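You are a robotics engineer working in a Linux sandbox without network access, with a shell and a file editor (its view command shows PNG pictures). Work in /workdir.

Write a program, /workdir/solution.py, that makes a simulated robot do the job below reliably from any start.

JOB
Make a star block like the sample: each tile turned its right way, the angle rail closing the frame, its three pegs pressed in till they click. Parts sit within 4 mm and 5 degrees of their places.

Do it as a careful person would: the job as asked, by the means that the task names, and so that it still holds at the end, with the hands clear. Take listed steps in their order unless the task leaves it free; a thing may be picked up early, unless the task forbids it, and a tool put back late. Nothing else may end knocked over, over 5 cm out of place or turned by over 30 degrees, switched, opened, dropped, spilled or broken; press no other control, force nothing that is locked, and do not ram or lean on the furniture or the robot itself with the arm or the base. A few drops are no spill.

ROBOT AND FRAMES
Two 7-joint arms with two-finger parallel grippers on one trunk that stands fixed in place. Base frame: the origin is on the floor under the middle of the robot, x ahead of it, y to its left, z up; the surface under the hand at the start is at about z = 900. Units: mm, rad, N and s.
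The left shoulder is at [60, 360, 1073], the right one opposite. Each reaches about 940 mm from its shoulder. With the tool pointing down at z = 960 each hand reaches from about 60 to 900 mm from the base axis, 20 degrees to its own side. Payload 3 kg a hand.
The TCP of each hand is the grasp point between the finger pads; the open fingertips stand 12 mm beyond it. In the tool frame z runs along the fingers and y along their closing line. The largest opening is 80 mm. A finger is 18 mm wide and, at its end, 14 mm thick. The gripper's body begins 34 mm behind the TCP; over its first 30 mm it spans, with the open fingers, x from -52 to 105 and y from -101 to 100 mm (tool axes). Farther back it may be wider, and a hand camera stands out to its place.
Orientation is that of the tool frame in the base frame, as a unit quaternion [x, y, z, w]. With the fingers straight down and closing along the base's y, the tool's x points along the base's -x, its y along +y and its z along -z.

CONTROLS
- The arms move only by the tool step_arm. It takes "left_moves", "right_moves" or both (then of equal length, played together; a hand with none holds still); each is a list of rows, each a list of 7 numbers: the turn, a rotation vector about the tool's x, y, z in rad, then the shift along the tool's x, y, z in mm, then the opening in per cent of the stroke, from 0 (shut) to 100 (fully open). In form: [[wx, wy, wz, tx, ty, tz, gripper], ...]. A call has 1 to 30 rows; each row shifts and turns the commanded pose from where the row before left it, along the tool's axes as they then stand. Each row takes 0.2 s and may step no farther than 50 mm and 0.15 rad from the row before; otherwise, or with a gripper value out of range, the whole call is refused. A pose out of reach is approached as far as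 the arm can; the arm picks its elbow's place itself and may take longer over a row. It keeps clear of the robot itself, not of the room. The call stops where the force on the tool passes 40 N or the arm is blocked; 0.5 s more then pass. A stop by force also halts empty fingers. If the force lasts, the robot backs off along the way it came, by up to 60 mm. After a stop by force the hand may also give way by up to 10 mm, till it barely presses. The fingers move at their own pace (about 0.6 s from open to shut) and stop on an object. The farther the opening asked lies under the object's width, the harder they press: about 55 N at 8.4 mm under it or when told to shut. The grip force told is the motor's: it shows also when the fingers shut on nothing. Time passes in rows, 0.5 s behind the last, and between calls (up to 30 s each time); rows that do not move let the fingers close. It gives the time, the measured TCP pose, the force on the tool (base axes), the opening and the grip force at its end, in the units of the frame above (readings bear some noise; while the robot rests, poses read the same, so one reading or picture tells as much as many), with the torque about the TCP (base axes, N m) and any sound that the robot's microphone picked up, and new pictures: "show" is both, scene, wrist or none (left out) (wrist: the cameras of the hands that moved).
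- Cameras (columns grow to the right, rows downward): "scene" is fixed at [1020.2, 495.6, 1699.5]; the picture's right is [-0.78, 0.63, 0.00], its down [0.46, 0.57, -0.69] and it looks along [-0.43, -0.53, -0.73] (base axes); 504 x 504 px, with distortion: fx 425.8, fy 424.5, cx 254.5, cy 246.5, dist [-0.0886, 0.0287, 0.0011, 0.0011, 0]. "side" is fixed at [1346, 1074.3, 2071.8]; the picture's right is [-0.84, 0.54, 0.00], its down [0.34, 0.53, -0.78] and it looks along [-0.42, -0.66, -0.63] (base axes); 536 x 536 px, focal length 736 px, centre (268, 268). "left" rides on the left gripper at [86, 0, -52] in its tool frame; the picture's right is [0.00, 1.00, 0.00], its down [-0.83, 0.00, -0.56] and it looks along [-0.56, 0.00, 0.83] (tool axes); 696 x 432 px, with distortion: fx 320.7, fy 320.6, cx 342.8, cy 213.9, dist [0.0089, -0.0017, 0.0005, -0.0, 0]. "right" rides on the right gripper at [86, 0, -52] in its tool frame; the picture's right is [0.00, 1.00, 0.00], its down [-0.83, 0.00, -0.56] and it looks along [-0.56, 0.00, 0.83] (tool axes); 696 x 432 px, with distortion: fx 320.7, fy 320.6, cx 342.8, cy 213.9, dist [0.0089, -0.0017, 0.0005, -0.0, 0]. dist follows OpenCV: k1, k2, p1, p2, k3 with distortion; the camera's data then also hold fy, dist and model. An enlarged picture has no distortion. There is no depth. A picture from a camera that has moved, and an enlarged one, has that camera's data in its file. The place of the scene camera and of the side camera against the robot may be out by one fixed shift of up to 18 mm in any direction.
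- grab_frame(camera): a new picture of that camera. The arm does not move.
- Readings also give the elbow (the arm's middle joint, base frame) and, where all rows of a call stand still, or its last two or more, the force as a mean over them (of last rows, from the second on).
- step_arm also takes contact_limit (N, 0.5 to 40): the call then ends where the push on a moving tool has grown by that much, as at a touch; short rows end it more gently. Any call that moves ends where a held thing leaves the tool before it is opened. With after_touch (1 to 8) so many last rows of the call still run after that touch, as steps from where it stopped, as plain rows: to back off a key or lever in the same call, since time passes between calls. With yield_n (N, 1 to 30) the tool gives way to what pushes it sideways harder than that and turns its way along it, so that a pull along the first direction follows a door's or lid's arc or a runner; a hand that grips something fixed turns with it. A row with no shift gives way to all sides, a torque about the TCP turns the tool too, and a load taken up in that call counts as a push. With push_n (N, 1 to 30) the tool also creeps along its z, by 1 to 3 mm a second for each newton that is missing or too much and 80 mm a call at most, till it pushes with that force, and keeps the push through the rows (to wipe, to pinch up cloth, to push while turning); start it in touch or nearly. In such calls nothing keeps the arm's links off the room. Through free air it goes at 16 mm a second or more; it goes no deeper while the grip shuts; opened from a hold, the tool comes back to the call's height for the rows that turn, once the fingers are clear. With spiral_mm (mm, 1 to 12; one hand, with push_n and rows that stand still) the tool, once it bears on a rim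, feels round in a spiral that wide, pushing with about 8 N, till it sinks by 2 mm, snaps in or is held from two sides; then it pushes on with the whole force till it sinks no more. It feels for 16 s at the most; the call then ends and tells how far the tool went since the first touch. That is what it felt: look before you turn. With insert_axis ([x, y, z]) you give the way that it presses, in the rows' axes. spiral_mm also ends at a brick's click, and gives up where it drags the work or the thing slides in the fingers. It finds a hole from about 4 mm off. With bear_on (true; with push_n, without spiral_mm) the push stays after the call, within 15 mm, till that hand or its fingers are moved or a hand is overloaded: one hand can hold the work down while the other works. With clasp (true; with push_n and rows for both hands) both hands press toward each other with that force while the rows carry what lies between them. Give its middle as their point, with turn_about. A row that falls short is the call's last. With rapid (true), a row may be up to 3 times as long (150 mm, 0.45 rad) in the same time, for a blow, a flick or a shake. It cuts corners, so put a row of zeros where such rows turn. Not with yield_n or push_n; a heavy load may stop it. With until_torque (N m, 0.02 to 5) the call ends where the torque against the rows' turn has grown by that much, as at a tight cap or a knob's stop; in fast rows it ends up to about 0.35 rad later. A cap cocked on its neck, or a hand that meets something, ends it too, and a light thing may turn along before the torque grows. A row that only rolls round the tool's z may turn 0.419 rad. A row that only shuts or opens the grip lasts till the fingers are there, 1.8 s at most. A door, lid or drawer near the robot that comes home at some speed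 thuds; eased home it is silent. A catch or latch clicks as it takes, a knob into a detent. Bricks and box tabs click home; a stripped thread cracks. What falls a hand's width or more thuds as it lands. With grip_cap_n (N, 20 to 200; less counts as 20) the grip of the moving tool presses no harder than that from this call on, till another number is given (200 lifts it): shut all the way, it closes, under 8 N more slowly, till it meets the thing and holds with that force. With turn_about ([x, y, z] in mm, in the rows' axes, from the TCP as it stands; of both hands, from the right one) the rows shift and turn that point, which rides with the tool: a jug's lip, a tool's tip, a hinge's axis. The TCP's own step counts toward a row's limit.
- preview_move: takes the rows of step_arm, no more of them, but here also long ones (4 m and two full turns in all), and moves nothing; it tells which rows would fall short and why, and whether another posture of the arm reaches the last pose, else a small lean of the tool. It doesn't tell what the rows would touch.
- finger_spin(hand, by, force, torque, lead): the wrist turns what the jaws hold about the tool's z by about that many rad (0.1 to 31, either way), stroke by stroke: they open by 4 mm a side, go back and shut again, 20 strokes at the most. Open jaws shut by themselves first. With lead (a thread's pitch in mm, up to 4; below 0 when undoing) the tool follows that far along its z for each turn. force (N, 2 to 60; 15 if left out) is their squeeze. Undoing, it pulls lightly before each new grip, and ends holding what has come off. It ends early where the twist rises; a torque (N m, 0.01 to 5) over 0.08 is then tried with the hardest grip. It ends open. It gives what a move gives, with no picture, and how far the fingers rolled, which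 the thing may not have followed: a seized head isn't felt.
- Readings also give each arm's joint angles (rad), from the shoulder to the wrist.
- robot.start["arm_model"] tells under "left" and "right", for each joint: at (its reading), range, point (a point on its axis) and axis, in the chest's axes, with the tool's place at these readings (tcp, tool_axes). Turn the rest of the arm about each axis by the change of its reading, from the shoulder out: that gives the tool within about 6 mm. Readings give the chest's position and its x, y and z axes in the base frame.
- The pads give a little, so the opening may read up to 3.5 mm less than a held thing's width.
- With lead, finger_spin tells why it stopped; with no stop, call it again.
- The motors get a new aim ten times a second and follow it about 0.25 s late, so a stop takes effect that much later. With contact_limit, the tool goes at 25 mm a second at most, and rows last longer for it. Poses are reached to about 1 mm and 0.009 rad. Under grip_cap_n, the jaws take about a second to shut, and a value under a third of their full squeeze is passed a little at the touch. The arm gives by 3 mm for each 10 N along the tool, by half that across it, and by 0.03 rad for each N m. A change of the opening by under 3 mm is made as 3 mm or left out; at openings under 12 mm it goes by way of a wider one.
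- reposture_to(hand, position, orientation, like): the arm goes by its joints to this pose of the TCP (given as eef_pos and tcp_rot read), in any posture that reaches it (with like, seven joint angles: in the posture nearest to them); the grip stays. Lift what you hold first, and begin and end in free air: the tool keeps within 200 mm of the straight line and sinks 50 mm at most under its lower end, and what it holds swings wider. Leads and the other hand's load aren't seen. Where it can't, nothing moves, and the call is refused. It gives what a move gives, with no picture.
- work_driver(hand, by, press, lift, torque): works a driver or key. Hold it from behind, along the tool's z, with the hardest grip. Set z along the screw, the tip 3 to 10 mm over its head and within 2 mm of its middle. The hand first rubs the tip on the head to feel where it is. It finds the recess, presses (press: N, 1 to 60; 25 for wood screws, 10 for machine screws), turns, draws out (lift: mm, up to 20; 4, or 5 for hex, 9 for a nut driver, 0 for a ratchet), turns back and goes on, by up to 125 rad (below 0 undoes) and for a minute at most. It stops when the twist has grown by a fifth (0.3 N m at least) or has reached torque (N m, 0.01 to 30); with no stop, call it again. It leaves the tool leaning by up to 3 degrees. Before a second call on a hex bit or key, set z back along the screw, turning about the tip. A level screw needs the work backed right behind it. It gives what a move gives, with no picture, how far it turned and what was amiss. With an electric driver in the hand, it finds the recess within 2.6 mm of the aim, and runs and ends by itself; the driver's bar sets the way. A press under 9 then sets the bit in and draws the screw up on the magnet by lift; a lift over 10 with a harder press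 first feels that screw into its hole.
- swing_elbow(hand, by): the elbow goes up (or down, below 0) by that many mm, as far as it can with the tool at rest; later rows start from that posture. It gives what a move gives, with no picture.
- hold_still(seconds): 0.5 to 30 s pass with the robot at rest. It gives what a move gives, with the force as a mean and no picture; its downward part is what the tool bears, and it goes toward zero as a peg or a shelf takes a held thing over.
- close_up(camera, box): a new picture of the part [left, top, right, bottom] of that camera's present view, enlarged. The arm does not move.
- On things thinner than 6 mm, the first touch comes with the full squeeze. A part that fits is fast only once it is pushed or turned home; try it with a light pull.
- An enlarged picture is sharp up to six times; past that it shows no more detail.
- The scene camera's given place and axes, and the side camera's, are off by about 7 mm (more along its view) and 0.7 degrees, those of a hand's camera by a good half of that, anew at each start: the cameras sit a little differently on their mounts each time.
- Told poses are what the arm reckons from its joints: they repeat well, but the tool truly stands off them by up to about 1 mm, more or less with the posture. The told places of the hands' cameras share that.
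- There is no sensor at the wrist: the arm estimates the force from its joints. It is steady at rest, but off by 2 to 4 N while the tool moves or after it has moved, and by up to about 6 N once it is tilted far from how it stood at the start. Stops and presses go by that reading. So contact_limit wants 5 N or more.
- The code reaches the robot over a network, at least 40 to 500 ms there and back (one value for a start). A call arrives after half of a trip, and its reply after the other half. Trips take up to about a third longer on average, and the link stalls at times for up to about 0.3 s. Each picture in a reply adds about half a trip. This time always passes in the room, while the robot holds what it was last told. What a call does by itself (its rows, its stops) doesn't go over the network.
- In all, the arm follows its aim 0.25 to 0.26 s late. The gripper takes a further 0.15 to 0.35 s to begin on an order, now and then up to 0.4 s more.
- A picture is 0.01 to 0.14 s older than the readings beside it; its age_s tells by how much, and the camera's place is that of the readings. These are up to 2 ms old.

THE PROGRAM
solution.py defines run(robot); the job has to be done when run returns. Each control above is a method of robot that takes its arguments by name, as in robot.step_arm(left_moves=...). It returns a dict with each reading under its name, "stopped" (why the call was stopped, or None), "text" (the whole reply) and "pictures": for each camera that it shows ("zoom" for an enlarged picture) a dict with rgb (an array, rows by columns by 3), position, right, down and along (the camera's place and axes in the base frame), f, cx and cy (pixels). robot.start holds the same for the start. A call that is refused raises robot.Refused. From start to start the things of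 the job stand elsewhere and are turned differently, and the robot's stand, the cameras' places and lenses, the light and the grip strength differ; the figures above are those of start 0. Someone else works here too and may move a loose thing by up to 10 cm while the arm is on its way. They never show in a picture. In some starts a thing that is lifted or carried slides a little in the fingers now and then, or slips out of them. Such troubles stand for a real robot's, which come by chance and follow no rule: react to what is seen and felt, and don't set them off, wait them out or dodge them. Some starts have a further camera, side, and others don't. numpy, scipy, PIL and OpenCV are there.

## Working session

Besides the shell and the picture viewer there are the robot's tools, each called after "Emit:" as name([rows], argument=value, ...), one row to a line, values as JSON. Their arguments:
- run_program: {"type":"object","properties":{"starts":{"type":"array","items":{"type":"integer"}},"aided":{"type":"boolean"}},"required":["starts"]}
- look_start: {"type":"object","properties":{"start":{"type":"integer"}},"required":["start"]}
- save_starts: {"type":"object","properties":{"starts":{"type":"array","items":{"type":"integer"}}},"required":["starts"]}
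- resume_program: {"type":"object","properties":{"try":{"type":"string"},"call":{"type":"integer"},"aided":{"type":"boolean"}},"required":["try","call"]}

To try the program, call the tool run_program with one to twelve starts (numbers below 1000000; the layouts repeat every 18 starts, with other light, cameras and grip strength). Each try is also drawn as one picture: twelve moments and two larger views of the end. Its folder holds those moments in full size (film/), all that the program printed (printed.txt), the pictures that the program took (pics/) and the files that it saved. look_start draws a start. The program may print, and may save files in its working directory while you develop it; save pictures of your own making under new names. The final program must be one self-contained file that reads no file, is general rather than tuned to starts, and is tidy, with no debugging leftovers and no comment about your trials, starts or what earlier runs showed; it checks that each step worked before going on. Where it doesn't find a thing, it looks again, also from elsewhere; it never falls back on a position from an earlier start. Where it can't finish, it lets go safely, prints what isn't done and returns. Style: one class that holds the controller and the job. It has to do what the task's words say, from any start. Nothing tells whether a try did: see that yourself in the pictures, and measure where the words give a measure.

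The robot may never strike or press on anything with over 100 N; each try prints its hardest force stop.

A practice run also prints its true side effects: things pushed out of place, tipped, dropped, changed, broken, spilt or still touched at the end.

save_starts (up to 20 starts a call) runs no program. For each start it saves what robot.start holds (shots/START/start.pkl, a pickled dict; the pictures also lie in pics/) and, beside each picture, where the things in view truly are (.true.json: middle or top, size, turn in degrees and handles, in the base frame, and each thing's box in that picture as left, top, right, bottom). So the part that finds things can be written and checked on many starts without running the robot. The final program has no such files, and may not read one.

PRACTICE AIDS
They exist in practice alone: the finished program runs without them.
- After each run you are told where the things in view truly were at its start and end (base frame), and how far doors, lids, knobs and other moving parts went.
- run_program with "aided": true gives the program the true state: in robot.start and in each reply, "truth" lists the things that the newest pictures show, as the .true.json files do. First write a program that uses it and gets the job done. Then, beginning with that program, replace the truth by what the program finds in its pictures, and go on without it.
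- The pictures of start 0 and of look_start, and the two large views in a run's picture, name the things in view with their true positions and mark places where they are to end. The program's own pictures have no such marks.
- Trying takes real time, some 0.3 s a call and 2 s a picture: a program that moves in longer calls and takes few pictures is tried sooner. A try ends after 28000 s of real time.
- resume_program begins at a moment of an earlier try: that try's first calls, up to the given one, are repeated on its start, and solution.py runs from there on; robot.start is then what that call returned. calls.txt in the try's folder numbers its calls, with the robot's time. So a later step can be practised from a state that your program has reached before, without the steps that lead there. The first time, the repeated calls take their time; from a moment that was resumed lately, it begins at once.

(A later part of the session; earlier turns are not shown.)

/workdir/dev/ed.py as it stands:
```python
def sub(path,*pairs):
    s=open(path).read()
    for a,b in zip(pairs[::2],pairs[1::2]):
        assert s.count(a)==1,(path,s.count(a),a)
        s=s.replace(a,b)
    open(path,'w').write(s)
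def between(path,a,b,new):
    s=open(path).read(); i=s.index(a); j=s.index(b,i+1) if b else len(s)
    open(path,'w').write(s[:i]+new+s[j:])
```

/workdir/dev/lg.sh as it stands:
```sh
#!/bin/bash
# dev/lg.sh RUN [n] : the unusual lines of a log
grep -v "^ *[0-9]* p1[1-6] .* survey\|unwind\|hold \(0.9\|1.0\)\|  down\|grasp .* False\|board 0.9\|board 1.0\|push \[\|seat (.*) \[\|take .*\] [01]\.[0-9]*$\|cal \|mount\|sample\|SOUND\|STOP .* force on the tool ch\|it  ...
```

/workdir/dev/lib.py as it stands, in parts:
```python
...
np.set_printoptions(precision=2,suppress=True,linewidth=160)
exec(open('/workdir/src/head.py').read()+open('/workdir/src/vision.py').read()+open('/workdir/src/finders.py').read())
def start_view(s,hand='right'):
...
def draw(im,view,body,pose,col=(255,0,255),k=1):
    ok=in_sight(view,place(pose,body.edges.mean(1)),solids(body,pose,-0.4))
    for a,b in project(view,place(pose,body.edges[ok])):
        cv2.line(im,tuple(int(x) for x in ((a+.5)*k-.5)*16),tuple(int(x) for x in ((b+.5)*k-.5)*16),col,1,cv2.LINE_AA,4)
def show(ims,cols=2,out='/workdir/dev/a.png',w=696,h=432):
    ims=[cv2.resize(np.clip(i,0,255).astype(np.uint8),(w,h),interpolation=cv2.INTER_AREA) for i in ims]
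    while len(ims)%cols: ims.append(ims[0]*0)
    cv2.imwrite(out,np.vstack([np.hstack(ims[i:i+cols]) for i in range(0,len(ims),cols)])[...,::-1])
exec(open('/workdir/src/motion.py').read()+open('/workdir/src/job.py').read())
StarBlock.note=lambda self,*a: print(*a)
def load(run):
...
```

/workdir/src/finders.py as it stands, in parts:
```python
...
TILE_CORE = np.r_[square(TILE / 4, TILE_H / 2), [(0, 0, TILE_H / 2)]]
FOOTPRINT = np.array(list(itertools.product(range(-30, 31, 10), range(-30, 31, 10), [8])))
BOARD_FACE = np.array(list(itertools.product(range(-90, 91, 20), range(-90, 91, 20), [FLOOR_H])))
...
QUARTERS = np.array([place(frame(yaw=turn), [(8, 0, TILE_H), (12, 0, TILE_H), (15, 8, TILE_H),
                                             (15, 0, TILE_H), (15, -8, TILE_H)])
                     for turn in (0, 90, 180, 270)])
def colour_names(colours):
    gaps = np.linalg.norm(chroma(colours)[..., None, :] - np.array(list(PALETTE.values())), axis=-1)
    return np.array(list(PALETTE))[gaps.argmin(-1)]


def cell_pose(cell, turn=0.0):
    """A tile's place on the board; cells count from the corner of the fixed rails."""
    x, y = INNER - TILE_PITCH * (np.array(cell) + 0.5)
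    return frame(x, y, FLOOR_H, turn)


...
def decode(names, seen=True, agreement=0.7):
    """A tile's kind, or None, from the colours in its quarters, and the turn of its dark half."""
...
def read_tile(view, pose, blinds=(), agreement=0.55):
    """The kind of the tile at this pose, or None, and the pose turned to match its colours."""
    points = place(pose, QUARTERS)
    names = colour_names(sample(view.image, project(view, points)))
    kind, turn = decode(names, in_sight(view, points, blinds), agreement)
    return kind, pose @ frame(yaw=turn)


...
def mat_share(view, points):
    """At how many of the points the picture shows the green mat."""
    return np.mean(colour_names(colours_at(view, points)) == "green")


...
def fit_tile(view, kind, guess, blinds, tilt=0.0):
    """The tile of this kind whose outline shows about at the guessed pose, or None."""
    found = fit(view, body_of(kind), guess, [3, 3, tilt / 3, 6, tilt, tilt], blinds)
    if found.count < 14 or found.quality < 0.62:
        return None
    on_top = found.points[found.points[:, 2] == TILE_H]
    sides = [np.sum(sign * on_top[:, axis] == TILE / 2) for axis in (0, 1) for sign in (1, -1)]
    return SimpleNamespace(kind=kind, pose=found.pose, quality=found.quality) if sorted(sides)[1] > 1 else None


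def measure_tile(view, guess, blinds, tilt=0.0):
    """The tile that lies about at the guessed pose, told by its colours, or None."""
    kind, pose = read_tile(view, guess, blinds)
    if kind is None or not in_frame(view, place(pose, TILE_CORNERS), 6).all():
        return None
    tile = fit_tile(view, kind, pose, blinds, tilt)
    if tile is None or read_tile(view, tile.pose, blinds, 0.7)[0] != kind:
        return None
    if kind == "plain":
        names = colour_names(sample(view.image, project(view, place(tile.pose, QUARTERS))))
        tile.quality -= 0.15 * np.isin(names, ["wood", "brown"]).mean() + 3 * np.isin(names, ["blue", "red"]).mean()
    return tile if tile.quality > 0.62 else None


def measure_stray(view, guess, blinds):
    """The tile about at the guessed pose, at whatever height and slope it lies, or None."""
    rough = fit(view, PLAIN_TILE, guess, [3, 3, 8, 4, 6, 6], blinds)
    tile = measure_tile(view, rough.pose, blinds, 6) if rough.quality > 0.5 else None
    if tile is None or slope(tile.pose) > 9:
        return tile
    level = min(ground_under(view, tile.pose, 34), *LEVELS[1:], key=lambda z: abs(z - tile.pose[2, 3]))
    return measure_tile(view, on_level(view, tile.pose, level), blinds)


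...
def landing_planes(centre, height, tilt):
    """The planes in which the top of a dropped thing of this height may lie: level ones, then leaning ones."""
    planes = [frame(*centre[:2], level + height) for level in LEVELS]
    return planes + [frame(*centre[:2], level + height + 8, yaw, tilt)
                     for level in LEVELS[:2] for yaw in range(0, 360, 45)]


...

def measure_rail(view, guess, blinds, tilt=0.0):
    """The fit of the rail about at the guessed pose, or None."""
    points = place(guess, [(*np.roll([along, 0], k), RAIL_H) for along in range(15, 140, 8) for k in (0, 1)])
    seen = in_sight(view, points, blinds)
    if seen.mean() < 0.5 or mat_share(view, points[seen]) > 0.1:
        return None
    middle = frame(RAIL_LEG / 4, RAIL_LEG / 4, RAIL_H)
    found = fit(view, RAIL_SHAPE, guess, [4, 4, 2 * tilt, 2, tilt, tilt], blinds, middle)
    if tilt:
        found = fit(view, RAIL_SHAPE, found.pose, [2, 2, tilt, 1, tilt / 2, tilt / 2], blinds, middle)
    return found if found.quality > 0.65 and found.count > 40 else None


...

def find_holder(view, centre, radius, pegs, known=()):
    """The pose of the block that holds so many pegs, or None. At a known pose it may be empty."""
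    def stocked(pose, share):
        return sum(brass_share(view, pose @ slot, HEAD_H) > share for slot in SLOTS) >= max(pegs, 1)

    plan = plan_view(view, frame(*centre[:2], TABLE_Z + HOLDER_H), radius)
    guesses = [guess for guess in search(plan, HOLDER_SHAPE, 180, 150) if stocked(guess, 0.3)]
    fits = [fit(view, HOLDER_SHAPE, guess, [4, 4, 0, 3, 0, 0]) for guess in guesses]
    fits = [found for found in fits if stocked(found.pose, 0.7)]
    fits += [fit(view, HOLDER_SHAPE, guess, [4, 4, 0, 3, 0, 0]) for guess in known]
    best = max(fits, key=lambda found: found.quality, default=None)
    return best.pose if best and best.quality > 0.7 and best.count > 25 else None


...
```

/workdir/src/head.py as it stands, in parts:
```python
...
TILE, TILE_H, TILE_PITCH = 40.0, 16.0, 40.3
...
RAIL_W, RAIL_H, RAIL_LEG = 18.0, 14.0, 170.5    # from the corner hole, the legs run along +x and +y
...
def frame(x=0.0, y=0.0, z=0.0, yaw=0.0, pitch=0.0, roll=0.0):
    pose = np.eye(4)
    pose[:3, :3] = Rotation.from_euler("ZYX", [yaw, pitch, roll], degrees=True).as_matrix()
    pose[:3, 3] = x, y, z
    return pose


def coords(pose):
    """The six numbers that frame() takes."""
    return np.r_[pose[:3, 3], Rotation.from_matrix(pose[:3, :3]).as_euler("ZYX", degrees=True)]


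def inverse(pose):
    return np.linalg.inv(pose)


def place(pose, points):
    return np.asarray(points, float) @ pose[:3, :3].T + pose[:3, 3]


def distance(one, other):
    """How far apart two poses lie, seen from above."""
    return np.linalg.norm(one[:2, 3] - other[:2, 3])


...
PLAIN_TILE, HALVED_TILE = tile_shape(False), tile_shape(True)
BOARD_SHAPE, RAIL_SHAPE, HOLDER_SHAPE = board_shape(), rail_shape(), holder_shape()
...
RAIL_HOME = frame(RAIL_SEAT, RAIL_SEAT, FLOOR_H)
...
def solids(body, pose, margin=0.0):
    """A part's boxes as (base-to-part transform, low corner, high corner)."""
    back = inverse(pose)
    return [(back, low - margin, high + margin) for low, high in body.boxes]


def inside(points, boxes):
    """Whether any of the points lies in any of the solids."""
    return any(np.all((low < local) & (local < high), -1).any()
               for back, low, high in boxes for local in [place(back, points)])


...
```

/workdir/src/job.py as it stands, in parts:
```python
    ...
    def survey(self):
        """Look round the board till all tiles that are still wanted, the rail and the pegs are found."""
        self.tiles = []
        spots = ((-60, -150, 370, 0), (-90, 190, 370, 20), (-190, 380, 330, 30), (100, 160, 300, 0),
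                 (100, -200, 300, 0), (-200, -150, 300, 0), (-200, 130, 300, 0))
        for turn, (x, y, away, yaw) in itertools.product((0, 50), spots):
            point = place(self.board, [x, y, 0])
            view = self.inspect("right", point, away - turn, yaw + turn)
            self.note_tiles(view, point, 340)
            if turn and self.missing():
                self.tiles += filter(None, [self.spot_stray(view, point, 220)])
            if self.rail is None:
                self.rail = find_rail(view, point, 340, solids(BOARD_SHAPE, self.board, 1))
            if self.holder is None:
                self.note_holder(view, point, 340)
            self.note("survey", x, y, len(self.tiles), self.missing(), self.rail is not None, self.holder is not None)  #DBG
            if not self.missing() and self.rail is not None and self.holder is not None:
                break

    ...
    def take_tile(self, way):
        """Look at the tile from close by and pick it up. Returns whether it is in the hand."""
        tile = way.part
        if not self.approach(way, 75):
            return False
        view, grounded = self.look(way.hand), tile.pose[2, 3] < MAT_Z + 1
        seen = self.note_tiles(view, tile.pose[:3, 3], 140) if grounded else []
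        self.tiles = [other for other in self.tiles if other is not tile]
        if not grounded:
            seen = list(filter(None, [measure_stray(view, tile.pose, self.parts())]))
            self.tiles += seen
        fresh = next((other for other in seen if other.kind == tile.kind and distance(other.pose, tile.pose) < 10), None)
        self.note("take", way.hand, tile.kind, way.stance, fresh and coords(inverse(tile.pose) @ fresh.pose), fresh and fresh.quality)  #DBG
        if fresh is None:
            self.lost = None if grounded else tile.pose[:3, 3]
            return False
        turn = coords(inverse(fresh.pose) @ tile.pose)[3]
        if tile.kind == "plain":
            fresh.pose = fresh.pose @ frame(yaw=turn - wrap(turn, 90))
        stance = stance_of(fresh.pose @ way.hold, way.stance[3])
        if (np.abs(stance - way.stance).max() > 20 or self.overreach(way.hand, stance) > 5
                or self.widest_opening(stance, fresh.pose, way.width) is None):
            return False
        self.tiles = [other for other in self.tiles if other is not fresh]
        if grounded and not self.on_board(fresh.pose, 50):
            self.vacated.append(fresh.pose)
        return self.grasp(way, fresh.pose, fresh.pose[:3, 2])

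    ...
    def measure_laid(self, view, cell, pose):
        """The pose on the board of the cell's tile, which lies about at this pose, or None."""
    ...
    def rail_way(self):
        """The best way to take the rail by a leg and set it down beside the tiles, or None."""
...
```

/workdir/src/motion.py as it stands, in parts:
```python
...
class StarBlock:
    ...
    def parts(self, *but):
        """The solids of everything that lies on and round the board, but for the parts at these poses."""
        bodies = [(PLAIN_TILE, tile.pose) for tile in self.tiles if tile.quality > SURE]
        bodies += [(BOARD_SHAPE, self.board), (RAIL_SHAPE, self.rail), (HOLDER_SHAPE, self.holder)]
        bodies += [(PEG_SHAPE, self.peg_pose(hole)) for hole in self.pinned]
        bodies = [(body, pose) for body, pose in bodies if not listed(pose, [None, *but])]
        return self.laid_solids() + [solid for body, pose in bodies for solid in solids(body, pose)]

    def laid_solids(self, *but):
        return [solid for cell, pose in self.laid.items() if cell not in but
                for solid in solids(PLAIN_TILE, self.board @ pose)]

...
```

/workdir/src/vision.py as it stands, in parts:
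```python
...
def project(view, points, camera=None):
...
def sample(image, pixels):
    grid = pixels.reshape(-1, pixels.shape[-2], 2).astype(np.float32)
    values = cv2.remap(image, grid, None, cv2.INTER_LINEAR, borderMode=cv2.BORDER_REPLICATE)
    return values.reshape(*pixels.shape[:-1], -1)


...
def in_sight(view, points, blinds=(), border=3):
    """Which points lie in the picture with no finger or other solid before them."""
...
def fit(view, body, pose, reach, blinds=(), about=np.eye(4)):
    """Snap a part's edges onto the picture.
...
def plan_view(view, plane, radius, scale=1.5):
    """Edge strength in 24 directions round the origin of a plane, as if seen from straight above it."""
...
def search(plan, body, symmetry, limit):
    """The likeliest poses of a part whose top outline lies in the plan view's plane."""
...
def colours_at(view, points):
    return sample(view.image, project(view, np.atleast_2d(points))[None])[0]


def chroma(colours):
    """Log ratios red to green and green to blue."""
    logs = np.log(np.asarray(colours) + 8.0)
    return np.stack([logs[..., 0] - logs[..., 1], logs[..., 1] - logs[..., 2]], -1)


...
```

```bash
cd /workdir && cat > dev/t41.py <<'EOF'
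exec(open('/workdir/dev/lib.py').read())
rows=pickle.load(open('dev/tilecols.pk','rb'))
from collections import Counter
for kind in ('plain','blue'):
    R=[r for r in rows if r[2]==kind]
    d=[];b=[]
    for r in R:
        t=np.median(chroma(r[4]).sum(-1),1); s=np.median(np.log(r[4].sum(-1)+24),1)
        if kind=='blue': d.append(min(t[2:])-max(t[:2])); b.append(min(s[2:])-max(s[:2]))
        else:
            k=np.argmax([min(np.roll(t,-k)[2:])-max(np.roll(t,-k)[:2]) for k in range(4)])
            d.append(min(np.roll(t,-k)[2:])-max(np.roll(t,-k)[:2])); b.append(min(np.roll(s,-k)[2:])-max(np.roll(s,-k)[:2]))
    d=np.array(d); b=np.array(b)
    print(kind,len(R),'tint',np.percentile(d,[0,0.2,1,5,50,95,99,99.8,100]),'bright',np.percentile(b,[0,0.2,1,5,50,95,99,99.8,100]))
    print(Counter(decode(colour_names(r[4]),True,0.7)[0] for r in R))
    o=np.argsort(d) if kind=='blue' else np.argsort(-d)
    for i in o[:12]: print('  ',R[i][:4],round(d[i],2),round(b[i],2),decode(colour_names(R[i][4]),True,0.7),np.median(chroma(R[i][4]).sum(-1),1), np.median(R[i][4].mean(-1),1))
EOF
python3 dev/t41.py
```

```text
plain 1819 tint [-0.43 -0.28 -0.01 -0.01  0.01  0.04  0.07  0.24  1.14] bright [-1.04 -0.92 -0.77 -0.27 -0.05  0.    0.09  0.14  0.17]
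Counter({'plain': 1810, None: 9})
   ('019_start5', 80, 'plain', 1) 1.14 0.17 (None, 0) [ 0.6  -0.89 -1.67  0.25] [126.95  67.19  56.43  81.18]
   ('015_start0', 68, 'plain', 1) 0.5 -0.93 ('plain', 0) [0.07 0.08 0.58 0.59] [106.18 106.83  37.56  37.44]
   ('015_start3', 26, 'plain', 0) 0.31 -0.77 ('plain', 0) [0.22 0.23 0.54 0.54] [111.64 122.5   52.22  55.27]
   ('015_start12', 36, 'plain', 0) 0.27 -0.69 ('plain', 0) [0.59 0.57 0.3  0.15] [ 49.11  46.84  67.82 101.76]
   ('015_start12', 55, 'plain', 0) 0.22 -0.56 ('plain', 0) [0.11 0.39 0.36 0.14] [93.82 50.03 53.28 93.7 ]
   ('019_start6', 53, 'plain', 1) 0.2 -0.36 ('plain', 0) [0.2  0.21 0.45 0.41] [91.6  93.1  62.62 62.87]
   ('020_start7', 52, 'plain', 1) 0.19 -0.42 ('plain', 0) [0.28 0.19 0.49 0.47] [58.31 67.66 41.96 42.7 ]
   ('020_start7', 22, 'plain', 1) 0.16 -0.77 ('plain', 0) [0.33 0.17 0.16 0.44] [40.48 77.76 76.09 31.81]
   ('019_start5', 77, 'plain', 1) 0.11 -1.04 (None, 0) [-1.16 -1.43 -1.64 -1.55] [18.25 41.44 66.49 58.87]
   ('020_start7', 58, 'plain', 1) 0.11 -0.9 ('plain', 0) [0.28 0.17 0.17 0.51] [40.33 78.06 75.67 26.92]
   ('020_start0', 52, 'plain', 1) 0.09 -0.92 ('plain', 0) [0.12 0.12 0.61 0.22] [103.52 103.73  36.59  74.18]
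   ('021_start9', 17, 'plain', 0) 0.09 -0.23 ('plain', 0) [0.4  0.3  0.3  0.39] [115.63 146.69 147.94 116.84]
blue 3994 tint [-0.81  0.28  0.47  0.64  0.92  1.06  1.13  1.16  1.18] bright [-0.16  0.02  0.28  0.61  0.85  0.99  1.08  1.44  1.61]
Counter({'blue': 3962, None: 22, 'plain': 10})
   ('019_start4', 74, 'blue', 1) -0.81 0.01 (None, 0) [-0.73 -1.53 -1.53 -1.54] [53.21 44.28 54.02 55.02]
   ('021_start0', 68, 'blue', 1) 0.11 1.01 (None, 0) [ 0.01 -0.95  0.12  0.13] [ 10.07  35.95 147.   112.64]
   ('015_start12', 18, 'blue', 0) 0.13 0.79 ('plain', 0) [0.06 0.02 0.19 0.25] [28.2  28.75 83.73 72.77]
   ('019_start0', 49, 'blue', 1) 0.22 0.16 (None, 0) [-0.09 -0.71  0.13  0.45] [ 15.92  32.47 105.08  39.72]
   ('015_start12', 46, 'blue', 1) 0.23 0.18 (None, 0) [-0.77 -0.13  0.46  0.11] [ 36.67  17.36  45.35 101.89]
   ('021_start0', 24, 'blue', 0) 0.23 0.73 (None, 0) [-0.2  -0.11  0.15  0.13] [ 57.99  41.54 128.54 135.74]
   ('015_start5', 100, 'blue', 1) 0.24 1.12 (None, 0) [-0.08 -0.52  0.16  0.16] [ 28.05  53.65 180.24 183.58]
   ('020_start1', 54, 'blue', 0) 0.27 0.29 ('plain', 0) [-0.11 -0.05  0.22  0.22] [ 79.97  89.76 123.29 125.05]
   ('019_start5', 27, 'blue', 1) 0.28 0.2 (None, 0) [-0.43 -0.06  0.22  0.49] [ 65.31  47.97 128.09  81.31]
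   ('021_start2', 60, 'blue', 1) 0.29 0.5 (None, 0) [-0.12 -0.22  0.48  0.16] [25.03 17.72 46.69 89.03]
   ('020_start5', 34, 'blue', 1) 0.29 0.19 (None, 0) [-0.37 -0.05  0.25  0.54] [ 71.23  50.41 135.91  88.17]
   ('015_start0', 72, 'blue', 1) 0.31 0.06 ('blue', 0) [-0.28 -1.09  0.04  0.54] [  8.71  35.93 131.12  38.65]
```

```bash
cd /workdir && cat > dev/t42.py <<'EOF'
exec(open('/workdir/dev/lib.py').read())
rows=pickle.load(open('dev/tilecols.pk','rb'))
from collections import Counter
def face_colours(colours,a,b):
    names, tint, light = colour_names(colours), chroma(colours).sum(-1), colours.sum(-1)
    lit = np.argmax(np.median(light, 1))
    if np.mean(names[lit]=="cream")>0.5:
        names[(names == "cream") & (tint < np.median(tint[lit]) - a) & (light < b * np.median(light[lit]))] = "blue"
    return names
for a,b in ((0.12,0.8),(0.1,0.8),(0.15,0.85),(0.08,0.75),(0.2,0.85)):
  print(a,b)
  for kind in ('plain','blue'):
    R=[r for r in rows if r[2]==kind]
    print('  ',kind,Counter(decode(face_colours(r[4],a,b),True,0.7) for r in R), np.sum([(face_colours(r[4],a,b)=='blue').any() for r in R]) if kind=='plain' else '')
EOF
python3 dev/t42.py
```

```text
0.12 0.8
   plain Counter({('plain', 0): 1810, (None, 0): 9}) 0
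   blue Counter({('blue', 0): 3985, (None, 0): 7, ('plain', 0): 2}) 
0.1 0.8
   plain Counter({('plain', 0): 1810, (None, 0): 9}) 0
   blue Counter({('blue', 0): 3986, (None, 0): 6, ('plain', 0): 2}) 
0.15 0.85
   plain Counter({('plain', 0): 1810, (None, 0): 9}) 0
   blue Counter({('blue', 0): 3984, (None, 0): 8, ('plain', 0): 2}) 
0.08 0.75
   plain Counter({('plain', 0): 1810, (None, 0): 9}) 1
   blue Counter({('blue', 0): 3985, (None, 0): 7, ('plain', 0): 2}) 
0.2 0.85
   plain Counter({('plain', 0): 1810, (None, 0): 9}) 0
   blue Counter({('blue', 0): 3984, (None, 0): 7, ('plain', 0): 3}) 
```

```bash
cd /workdir && cat > dev/t43.py <<'EOF'
exec(open('/workdir/dev/lib.py').read())
def u8(v): return np.ascontiguousarray(np.clip(v.image,0,255).astype(np.uint8))
g=load('021_start9'); v,j=g(60); cell=(2,1); pose=cell_pose(cell,0)
bl=solids(BOARD_SHAPE, j.board) + j.laid_solids(cell)
r=fit(v,HALVED_TILE,j.board@pose,[9,9,0,10,0,0],bl)
f=fit(v,HALVED_TILE,r.pose,[3,3,0,6,0,0],bl); print(f.quality,f.count); print(f.points)
ims=[]
g=load('021_start2')
for k in (97,98,99,101,103):
    v,j=g(k); im=u8(v)
    if k==99: j2=j
    if j.rail is not None: draw(im,v,RAIL_SHAPE,j.rail)
    ims.append(im)
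v,j=g(98); im=u8(v); draw(im,v,RAIL_SHAPE,j2.rail); ims.append(im)
print(j2.rail_way())
show(ims,2)
EOF
python3 dev/t43.py
```

```text
0.75 27
[[ 15.2   20.    16.  ]
 [-15.2  -20.    16.  ]
 [ -7.6  -20.    16.  ]
 [ -0.   -20.    16.  ]
 [  7.6  -20.    16.  ]
 [ 15.2  -20.    16.  ]
 [ 20.   -15.2   16.  ]
 [ 20.    -7.6   16.  ]
 [ 20.    -0.    16.  ]
 [ 20.     7.6   16.  ]
 [ 20.    15.2   16.  ]
 [-20.    15.2    0.  ]
 [-20.     7.6    0.  ]
 [-20.     0.     0.  ]
 [-20.    -7.6    0.  ]
 [-20.   -15.2    0.  ]
 [-20.    20.     4.5 ]
 [-20.    20.    11.5 ]
 [ 20.   -20.    11.5 ]
 [-16.88  16.88  16.  ]
 [-12.06  12.06  16.  ]
 [ -7.23   7.23  16.  ]
 [ -2.41   2.41  16.  ]
 [  2.41  -2.41  16.  ]
 [  7.23  -7.23  16.  ]
 [ 12.06 -12.06  16.  ]
 [ 16.88 -16.88  16.  ]]
None
```

View /workdir/dev/a.png

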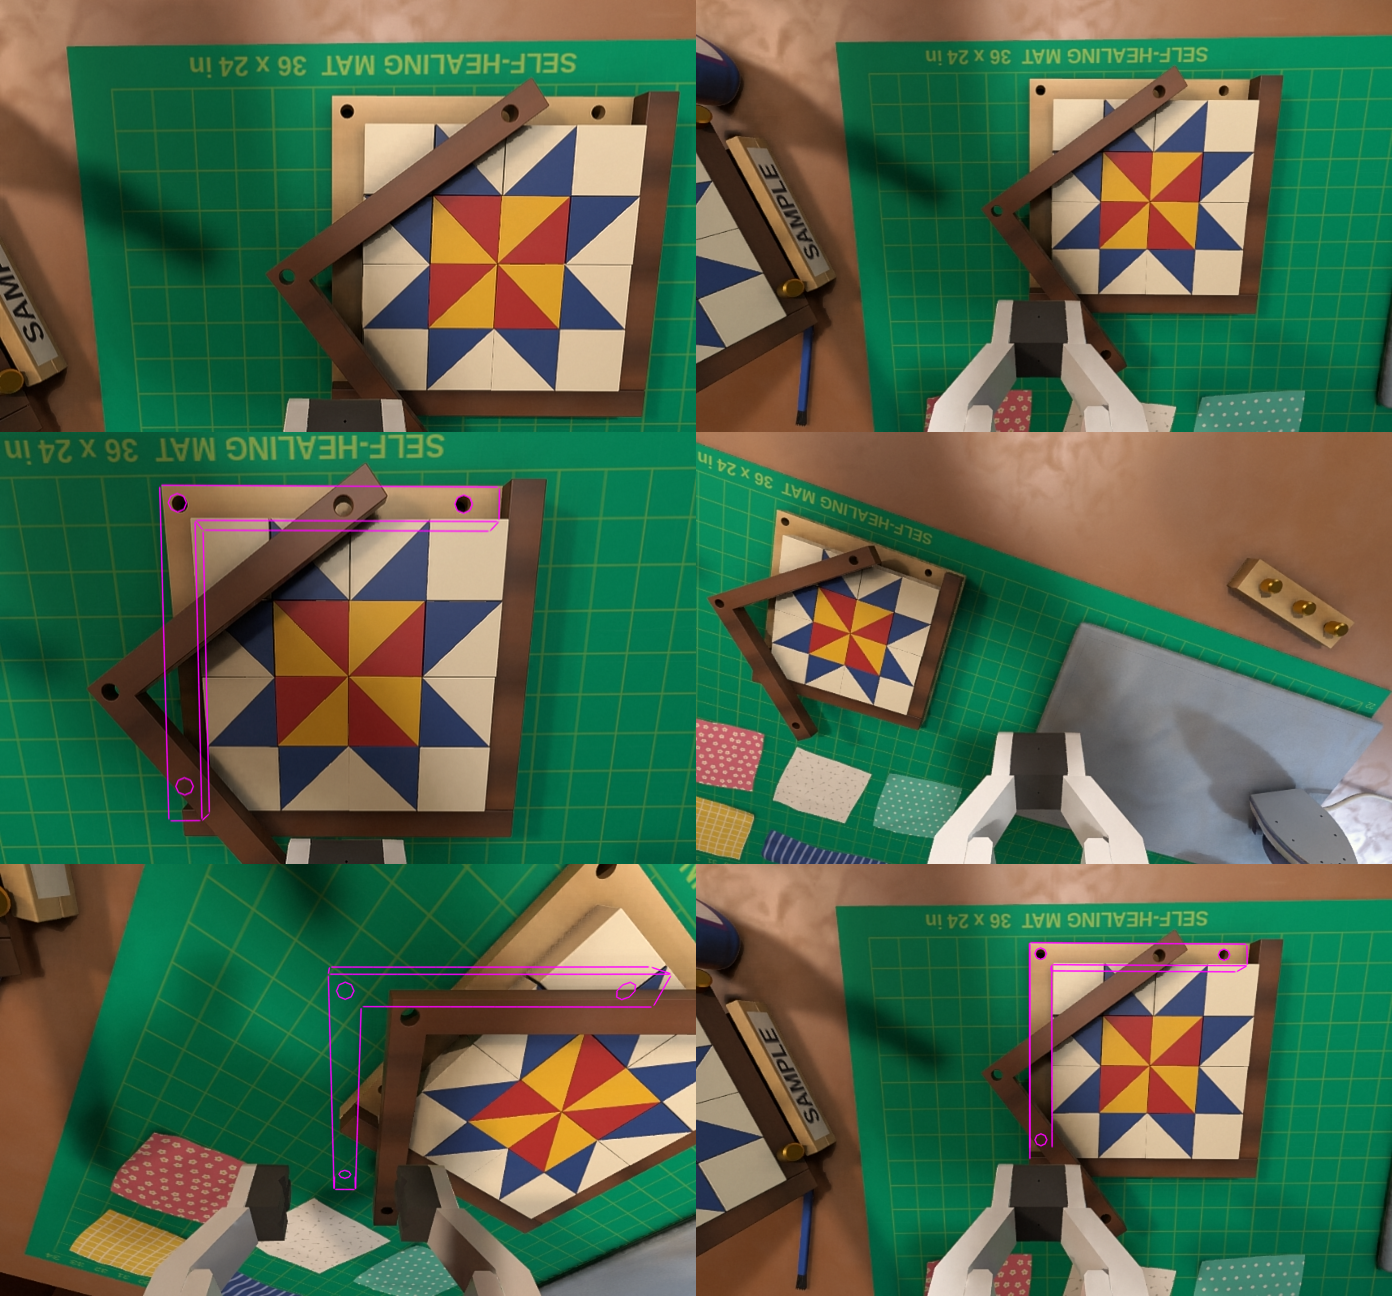

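```bash
cd /workdir && cat dev/ed.py && cat > /tmp/e.py <<'EOF'
exec(open('/workdir/dev/ed.py').read())
F='/workdir/src/finders.py'; J='/workdir/src/job.py'
sub(F,'''def cell_pose(cell, turn=0.0):''','''def quarter_colours(view, pose):
    """The names of the colours in a tile's quarters. Glare greys blue, which then shows only against the cream."""
    colours = sample(view.image, project(view, place(pose, QUARTERS)))
    names, warmth, light = colour_names(colours), chroma(colours).sum(-1), colours.sum(-1)
    lit = np.argmax(np.median(light, 1))
    dull = (warmth < np.median(warmth[lit]) - 0.1) & (light < 0.8 * np.median(light[lit]))
    return np.where(dull & (names == "cream") & (np.mean(names[lit] == "cream") > 0.5), "blue", names)


def cell_pose(cell, turn=0.0):''',
'''    points = place(pose, QUARTERS)
    names = colour_names(sample(view.image, project(view, points)))
    kind, turn = decode(names, in_sight(view, points, blinds), agreement)
''','''    kind, turn = decode(quarter_colours(view, pose), in_sight(view, place(pose, QUARTERS), blinds), agreement)
''',
'''        names = colour_names(sample(view.image, project(view, place(tile.pose, QUARTERS))))
        tile.quality -=''','''        names = quarter_colours(view, tile.pose)
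        tile.quality -=''',
'''    on_top = found.points[found.points[:, 2] == TILE_H]
    sides = [np.sum(sign * on_top[:, axis] == TILE / 2) for axis in (0, 1) for sign in (1, -1)]
''','''    rim = found.points[np.isin(found.points[:, 2], (0, TILE_H))]
    sides = [np.sum(sign * rim[:, axis] == TILE / 2) for axis in (0, 1) for sign in (1, -1)]
''',
'''def measure_stray(view, guess, blinds):''','''def recognise_tile(view, tile, blinds):
    """A known tile whose colours can't be read in this view, measured by its outline alone, or None."""
    found = fit_tile(view, tile.kind, tile.pose, blinds)
    return found if found and found.quality > 0.9 and read_tile(view, found.pose, blinds)[0] is None else None


def measure_stray(view, guess, blinds):''',
'''    points = place(guess, [(*np.roll([along, 0], k), RAIL_H) for along in range(15, 140, 8) for k in (0, 1)])
    seen = in_sight(view, points, blinds)
''','''    points = place(guess, RAIL_CORE + [0, 0, RAIL_H / 2])
    seen = in_sight(view, points, blinds)
''',
'''    return found if found.quality > 0.65 and found.count > 40 else None
''','''    possible = not inside(place(found.pose, RAIL_CORE), blinds)
    return found if possible and found.quality > 0.65 and found.count > 40 else None
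''',
'''FOOTPRINT =''','''RAIL_CORE = np.array([(*np.roll([along, 0], k), RAIL_H / 2) for along in range(15, 140, 8) for k in (0, 1)])
FOOTPRINT =''')
EOF
python3 /tmp/e.py
cat > dev/t44.py <<'EOF'
exec(open('/workdir/dev/lib.py').read())
def u8(v): return np.ascontiguousarray(np.clip(v.image,0,255).astype(np.uint8))
g=load('021_start9'); v,j=g(60); cell=(2,1); pose=cell_pose(cell,0)
print(j.measure_laid(v,cell,pose) is not None)
g=load('021_start2'); ims=[]
for k in (97,98,99,100,101,102):
    v,j=g(k); im=u8(v); j.rail=None
    t=time.time(); pt=np.array([600,-200,917.])
    for pl in landing_planes(pt,RAIL_H,10):
        for gs in search(plan_view(v,pl,260),RAIL_SHAPE,360,2):
            f=measure_rail(v,gs,j.parts(),5)
            if f: print('  ',k,coords(pl)[2:5],coords(f.pose),round(f.quality,2),f.count)
    print(k,time.time()-t)
EOF
python3 dev/t44.py
```

```text
def sub(path,*pairs):
    s=open(path).read()
    for a,b in zip(pairs[::2],pairs[1::2]):
        assert s.count(a)==1,(path,s.count(a),a)
        s=s.replace(a,b)
    open(path,'w').write(s)
def between(path,a,b,new):
    s=open(path).read(); i=s.index(a); j=s.index(b,i+1) if b else len(s)
    open(path,'w').write(s[:i]+new+s[j:])
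True
97 3.6202750205993652
98 4.627334117889404
99 3.4722042083740234
100 5.361026763916016
   101 [947.   0.   0.] [ 672.58 -250.07  932.52   36.54   -0.33   -0.35] 0.97 101
   101 [939. 180.  10.] [571.67 -31.11 925.03 -89.06   2.39   8.85] 0.82 96
   101 [ 939. -135.   10.] [567.14 -27.63 945.13 -88.73   2.11   7.73] 0.81 95
101 4.283146142959595
102 3.4206156730651855
```

```bash
cd /workdir && cat > dev/t45.py <<'EOF'
exec(open('/workdir/dev/lib.py').read())
def u8(v): return np.ascontiguousarray(np.clip(v.image,0,255).astype(np.uint8))
g=load('021_start2'); ims=[]
true=frame(672.58,-250.07,932.9,36.54)
for k in (97,98,99,100,101,102):
    v,j=g(k); im=u8(v); j.rail=None
    pt=np.array([600,-200,917.])
    points = place(true, RAIL_CORE + [0, 0, RAIL_H / 2]); seen = in_sight(v, points, j.parts())
    f=fit(v,RAIL_SHAPE,true,[4,4,10,2,5,5],j.parts(),frame(RAIL_LEG / 4, RAIL_LEG / 4, RAIL_H))
    print(k,seen.mean(),mat_share(v,points[seen]),f.quality,f.count,coords(f.pose), np.median(colours_at(v,points[seen]),0))
    pl=landing_planes(pt,RAIL_H,10)[2]
    for i,gs in enumerate(search(plan_view(v,pl,260),RAIL_SHAPE,360,30)):
        if distance(gs,true)<10: print('   rank',i,coords(gs))
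EOF
python3 dev/t45.py
```

```text
97 0.75 0.0 0.9642857142857143 81 [ 671.96 -248.85  932.87   36.49   -0.55    0.35] [101.3   64.6   46.82]
   rank 26 [ 670.73 -249.43  933.     35.      0.      0.  ]
98 0.75 0.0 0.9090909090909091 80 [ 671.91 -248.89  933.47   36.5    -0.88   -0.02] [101.01  63.97  46.46]
99 0.9375 0.0 0.9012345679012346 73 [ 672.16 -249.89  932.13   36.56   -0.72   -0.64] [73.56 44.64 31.04]
   rank 8 [ 669.23 -247.93  933.     35.      0.      0.  ]
100 1.0 0.0 0.8849557522123894 100 [ 672.24 -249.15  933.4    36.43   -0.29   -0.19] [97.04 56.58 37.05]
   rank 20 [ 672.03 -249.86  933.     37.5     0.      0.  ]
101 1.0 0.0 0.9807692307692307 102 [ 672.58 -250.07  932.53   36.54   -0.33   -0.34] [104.42  61.81  40.33]
   rank 0 [ 673.53 -249.86  933.     37.5     0.      0.  ]
102 0.9375 0.0 0.9647058823529412 82 [ 671.56 -248.61  933.9    36.54   -0.77   -0.56] [75.74 46.98 32.14]
   rank 7 [ 669.23 -247.93  933.     35.      0.      0.  ]
```

```bash
cd /workdir && cat > dev/t46.py <<'EOF'
exec(open('/workdir/dev/lib.py').read())
R=[];M=[]
for run in sorted(glob.glob('runs/019_*')+glob.glob('runs/020_*')+glob.glob('runs/021_*')+glob.glob('runs/015_*')):
    try: g=load(os.path.basename(run))
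    except Exception as e: continue
    for k in range(g.n):
        v,j=g(k)
        if j.board is None or j.rail is None: continue
        on=j.rail[2,3]>910
        for L,pose,bl in ((R,j.rail,j.parts(j.rail)),(M,j.board@RAIL_HOME@frame(z=-RAIL_H),j.laid_solids())):
            if L is M and on: continue
            pts=place(pose,RAIL_CORE+[0,0,7]); seen=in_sight(v,pts,bl)
            if seen.mean()<0.7: continue
            if L is R:
                f=fit(v,RAIL_SHAPE,pose,[3,3,0,2,0,0],bl)
                if f.quality<0.85: continue
                pts=place(f.pose,RAIL_CORE+[0,0,7])
            col=colours_at(v,pts); c=chroma(col)
            L.append((os.path.basename(run),k,[np.median((c[:,0]-c[:,1])[i::2][seen[i::2]]) for i in (0,1)],[np.median(col.mean(1)[i::2][seen[i::2]]) for i in (0,1)],np.mean(np.isin(colour_names(col[seen]),['brown','wood','cream']))))
for n,L in (('rail',R),('margin',M)):
    a=np.array([r[2] for r in L]); b=np.array([r[3] for r in L]); P=[0,1,5,50,95,99,100]
    print(n,len(L),'min',np.percentile(a.min(1),P),'max',np.percentile(a.max(1),P),'ratio',np.percentile(b.max(1)/b.min(1),P),'share',np.percentile([r[4] for r in L],P))
EOF
time python3 dev/t46.py
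```

```text
rail 178 min [0.02 0.02 0.06 0.11 0.14 0.15 0.16] max [0.04 0.05 0.08 0.12 0.16 0.16 0.17] ratio [1.   1.01 1.07 1.58 2.13 2.56 2.63] share [0.94 0.97 1.   1.   1.   1.   1.  ]
margin 651 min [-2.56 -2.25 -0.21 -0.14 -0.1  -0.09 -0.09] max [-2.23 -0.2  -0.18 -0.12 -0.08  0.06  0.3 ] ratio [1.   1.   1.03 1.37 2.54 3.34 3.93] share [0.06 0.1  0.96 1.   1.   1.   1.  ]
real	0m34.739s
user	0m35.678s
sys	0m1.122s
```

```bash
cd /workdir && sed -i "s/np.mean(np.isin(colour_names(col\[seen\]),\['brown','wood','cream'\]))/np.mean(((np.abs(c[:,0]-c[:,1]-0.13)<0.18)\&(c[:,0]>0.1))[seen])/" dev/t46.py && python3 dev/t46.py
```

```text
rail 178 min [0.02 0.02 0.06 0.11 0.14 0.15 0.16] max [0.04 0.05 0.08 0.12 0.16 0.16 0.17] ratio [1.   1.01 1.07 1.58 2.13 2.56 2.63] share [0.84 0.87 1.   1.   1.   1.   1.  ]
margin 651 min [-2.56 -2.25 -0.21 -0.14 -0.1  -0.09 -0.09] max [-2.23 -0.2  -0.18 -0.12 -0.08  0.06  0.3 ] ratio [1.   1.   1.03 1.37 2.54 3.34 3.93] share [0.   0.   0.   0.   0.1  0.33 0.39]
```

```bash
cd /workdir && cat > /tmp/e.py <<'EOF'
exec(open('/workdir/dev/ed.py').read())
F='/workdir/src/finders.py'; J='/workdir/src/job.py'
between(F,'def measure_rail(','def find_holder(','''def could_be_rail(view, pose, blinds):
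    """Whether a rail has room at this pose and its wood, which is redder than the board's, shows there."""
    top = place(pose, RAIL_CORE + [0, 0, RAIL_H / 2])
    warm, yellow = chroma(colours_at(view, top)).T
    brown = (warm > 0.1) & (np.abs(warm - yellow - 0.13) < 0.18)
    seen = in_sight(view, top, blinds)
    return seen.mean() > 0.5 and brown[seen].mean() > 0.7 and not inside(place(pose, RAIL_CORE), blinds)


def measure_rail(view, guess, blinds, tilt=0.0):
    """The fit of the rail about at the guessed pose, or None."""
    middle = frame(RAIL_LEG / 4, RAIL_LEG / 4, RAIL_H)
    found = fit(view, RAIL_SHAPE, guess, [4, 4, 2 * tilt, 2, tilt, tilt], blinds, middle)
    if tilt:
        found = fit(view, RAIL_SHAPE, found.pose, [2, 2, tilt, 1, tilt / 2, tilt / 2], blinds, middle)
    return found if found.quality > 0.7 and found.count > 40 and could_be_rail(view, found.pose, blinds) else None


def find_rail(view, centre, radius, blinds, known=(), dropped=False):
    """The pose of the angle rail, or None. It lies on the mat unless it was dropped."""
    guesses = list(known)
    for plane in landing_planes(centre, RAIL_H, 10)[:None if dropped else 1]:
        poses = search(plan_view(view, plane, radius), RAIL_SHAPE, 360, 100)
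        guesses += [pose for pose in poses if could_be_rail(view, pose, blinds)][:3 if dropped else 10]
    fits = filter(None, (measure_rail(view, guess, blinds, 5 * dropped) for guess in guesses))
    best = max(fits, key=lambda found: found.count * found.quality, default=None)
    return best and best.pose


''')
sub(J,'''                self.rail = find_rail(view, point, 340, solids(BOARD_SHAPE, self.board, 1))''',
'''                self.rail = find_rail(view, point, 340, self.parts(), dropped=turn > 0)''',
'''        fresh = next((other for other in seen if other.kind == tile.kind and distance(other.pose, tile.pose) < 10), None)
''','''        same = [other for other in seen if other.kind == tile.kind and distance(other.pose, tile.pose) < 10]
        fresh = same[0] if same else recognise_tile(view, tile, self.parts())
''')
EOF
python3 /tmp/e.py
cat > dev/t44.py <<'EOF'
exec(open('/workdir/dev/lib.py').read())
g=load('021_start2'); ims=[]
for k in (97,98,99,100,101,102):
    v,j=g(k); j.rail=None
    t=time.time(); pt=np.array([600,-200,917.])
    r=find_rail(v,pt,260,j.parts(),[j.board@RAIL_HOME],True); r2=find_rail(v,pt,340,j.parts())
    print(k,r is not None and coords(r),r2 is not None and coords(r2),time.time()-t)
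j.rail=r; w=j.rail_way(); print(w and (w.stance,w.landing,w.opening))
for run in sorted(glob.glob('runs/019_*')+glob.glob('runs/020_*')+glob.glob('runs/021_*')+glob.glob('runs/015_*')):
    g=load(os.path.basename(run))
    for k in range(8,20):
        v,j=g(k); v2,j2=g(k+1)
        if j.rail is None and j2.rail is not None:
            r=find_rail(v,place(j.board,[-60,-150,0]),340,j.parts()); print(run,k,r is not None and coords(inverse(j2.rail)@r))
EOF
python3 dev/t44.py
```

```text
97 [ 671.95 -248.84  932.97   36.49   -0.55    0.29] False 5.619083642959595
98 [ 671.89 -248.86  933.6    36.49   -0.95   -0.11] False 6.6042640209198
99 [ 671.76 -248.78  934.22   36.56   -0.87   -0.68] False 4.972083568572998
100 [ 672.12 -249.17  933.64   36.41   -0.24   -0.23] False 7.8144636154174805
101 [ 672.58 -250.07  932.52   36.54   -0.33   -0.35] False 5.9816670417785645
102 [ 671.57 -248.59  933.94   36.55   -0.8    -0.62] False 4.759392261505127
(array([ 646.28, -214.84,  949.29,  126.54,    0.62,    0.8 ]), array([ 558.23, -174.55,  932.8 ,   86.95,    0.  ,    0.  ]), 36.0)
runs/015_start0 15 [ 0. -0.  0.  0.  0.  0.]
runs/015_start12 15 [-0.  0.  0. -0.  0.  0.]
runs/015_start16 15 [-0. -0.  0.  0.  0.  0.]Traceback (most recent call last):
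  File "/workdir/dev/t44.py", line 12, in <module>
    v,j=g(k); v2,j2=g(k+1)
                    ~^^^^^
  File "<string>", line 31, in get
IndexError: list index out of range
```

```bash
cd /workdir && sed -i 's/range(8,20)/range(8,min(20,g.n-1))/' dev/t44.py && python3 dev/t44.py | tail -n +8; for r in runs/008* runs/009* runs/011* runs/015* runs/019* runs/020*; do echo $r $(grep -c SLIP $r/log.txt) $(grep -c "left the tool" $r/log.txt) $(tail -1 $r/log.txt | cut -c1-14) "|" $(grep SLIP $r/log.txt | cut -c1-6 | tr '\n' ' '); done; bash dev/lg.sh 021_start15 70 200 | tail -45
```

```text
runs/015_start0 15 [ 0. -0.  0.  0.  0.  0.]
runs/015_start12 15 [-0.  0.  0. -0.  0.  0.]
runs/015_start16 15 [-0. -0.  0.  0.  0.  0.]
runs/015_start3 15 [-0.  0.  0.  0.  0.  0.]
runs/015_start5 12 [-0.  0.  0. -0.  0.  0.]
runs/015_start9 15 [0. 0. 0. 0. 0. 0.]
runs/019_start0 15 [-0.  0.  0. -0.  0.  0.]
runs/019_start1 15 [-0.  0.  0. -0.  0.  0.]
runs/019_start16 15 [ 0. -0.  0. -0.  0.  0.]
runs/019_start4 15 [0. 0. 0. 0. 0. 0.]
runs/019_start5 12 [-0.  0.  0. -0.  0.  0.]
runs/019_start6 15 [0. 0. 0. 0. 0. 0.]
runs/020_start0 15 [ 0. -0.  0. -0.  0.  0.]
runs/020_start1 15 [-0.  0.  0. -0.  0.  0.]
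runs/020_start10 15 [-0.  0.  0. -0.  0.  0.]
runs/020_start16 15 [ 0. -0.  0.  0.  0.  0.]
runs/020_start5 12 [-0.01  0.    0.   -0.    0.    0.  ]
runs/020_start7 15 [ 0. -0.  0.  0.  0.  0.]
runs/021_start0 15 [-0.  0.  0. -0.  0.  0.]
runs/021_start15 15 [-0.  0.  0. -0.  0.  0.]
runs/021_start2 15 [-0.01  0.    0.   -0.    0.    0.  ]
runs/021_start9 15 [-0.  0.  0. -0.  0.  0.]
runs/008_start0 0 0 320 p41 c202 |
runs/008_start1 0 1 left_elbow: [- |
runs/009_start0 1 1 554 p73 c346 | 493
runs/009_start1 0 0 451 p55 c265 |
runs/009_start5 0 0 550 p68 c350 |
runs/011_start0 0 0 543 p69 c336 |
runs/011_start1 0 0 674 p71 c364 |
runs/011_start12 0 0 159 p24 c77 |
runs/011_start5 0 0 569 p68 c333 |
runs/015_start0 1 1 651 p86 c388 | 92
runs/015_start12 0 0 786 p86 c439 |
runs/015_start16 0 1 112 p17 c46 |
runs/015_start3 0 0 827 p106 c49 |
runs/015_start5 0 0 912 p108 c53 |
runs/015_start9 0 0 795 p90 c453 |
runs/019_start0 1 1 768 p101 c43 | 577
runs/019_start1 1 1 535 p61 c290 | 524
runs/019_start16 1 1 1285 p197 c63 | 846
runs/019_start4 0 0 669 p75 c372 |
runs/019_start5 0 0 691 p79 c397 |
runs/019_start6 0 0 726 p75 c363 |
runs/020_start0 0 0 970 p145 c54 |
runs/020_start1 0 0 1077 p158 c56 |
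runs/020_start10 0 0 976 p110 c50 |
runs/020_start16 0 0 1092 p126 c54 |
runs/020_start5 0 0 1043 p105 c54 |
runs/020_start7 0 0 784 p85 c436 |
  688 p85 c409   rail seat 0.96 [18.9 2.5 9.6 2.8 19.2 11.7]
  700 p86 c415   rail seat 0.87 [1.5 2.8 0.3 2.8 1.6 4.0]
  708 p87 c421   rail seat 0.92 [1.0 -0.3 0.6 -0.3 1.0 0.1]
  714 p89 c425 peg right [458.3 122.0 937.4 -6.5 0.0 0.0] [-0.9 -0.2 0.0 0.0 0.0 0.0] 0.93 54 1.00 0.50
      c430 TEST DROP peg row 0
  721 p89 c430 STOP right TEST DROP [459.3 122.2 962.3 -6.5 0.0 0.0] [0.4 0.2 -0.9 -0.2 0.1 0.1]
  722 p89 c431 SLIP [459.7 122.4 961.4 -6.7 0.1 0.1]
  723 p90 c433 fallen
  727 p91 c435 fallen
  733 p93 c439 peg right [458.4 122.0 937.4 -6.5 0.0 0.0] [-1.2 -0.4 0.0 -0.0 0.0 0.0] 1.00 58 1.00 0.45
      c445 TEST DROP peg row 0
  740 p93 c445 STOP right TEST DROP [459.6 122.0 982.5 -6.5 -0.0 -0.0] [0.2 -0.2 -0.3 -0.0 0.1 -0.1]
  744 p93 c446 SLIP [735.9 -365.1 978.0 -0.3 -0.0 0.0]
  744 p93 c446 SLIP [735.9 -365.1 978.0 -0.3 -0.0 0.0]
  745 p94 c448   stands 11.00 0.25 15 0.00 0.10
  745 p94 c448   stands 15.00 0.29 17 0.00 0.00
  745 p94 c448   stands 19.00 0.28 16 0.00 0.21
  745 p94 c448   stands 22.40 0.22 13 0.00 0.51
  748 p95 c450   stands 11.00 0.13 8 0.00 0.00
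  748 p95 c450   stands 15.00 0.17 10 0.00 0.00
  748 p95 c450   stands 19.00 0.24 14 0.00 0.00
  748 p95 c450   stands 22.40 0.28 16 0.00 0.00
  751 p96 c452   rail seat 0.91 [0.8 -0.1 0.5 -0.1 0.8 0.2]
  753 p97 c454 fallen
  755 p98 c456 fallen
  758 p99 c458 fallen
  760 p100 c460 fallen
  761 p101 c462 fallen
  765 p102 c464 fallen [657.7 -301.2 941.2 67.5 -82.9 -0.8 154.6] [645.7 -266.0 940.9 -25.6 -86.7 6.5 153.8]
  772 p103 c466 peg right [658.2 -300.1 949.6 -113.3 50.0 0.0] None 0.11 7 0.84 0.08
  776 p104 c468 fallen
  779 p105 c470 fallen
  781 p106 c472 fallen
  783 p107 c474 fallen
  786 p108 c476 fallen [687.7 -283.2 940.8 157.5 -83.8 0.3 157.5]
  791 p109 c478 peg right [646.8 -266.4 949.8 160.9 50.0 0.0] None 0.23 15 0.89 0.06
  796 p110 c480 fallen
  799 p111 c482 fallen
  801 p112 c484 fallen
  803 p113 c486 fallen
  806 p114 c488 fallen
  809 p115 c490 fallen
  811 p116 c492 fallen
  812 p117 c494 fallen
  817 p118 c496 peg right [686.6 -282.8 949.6 -22.1 45.0 -0.0] None 0.21 13 0.86 0.04
```

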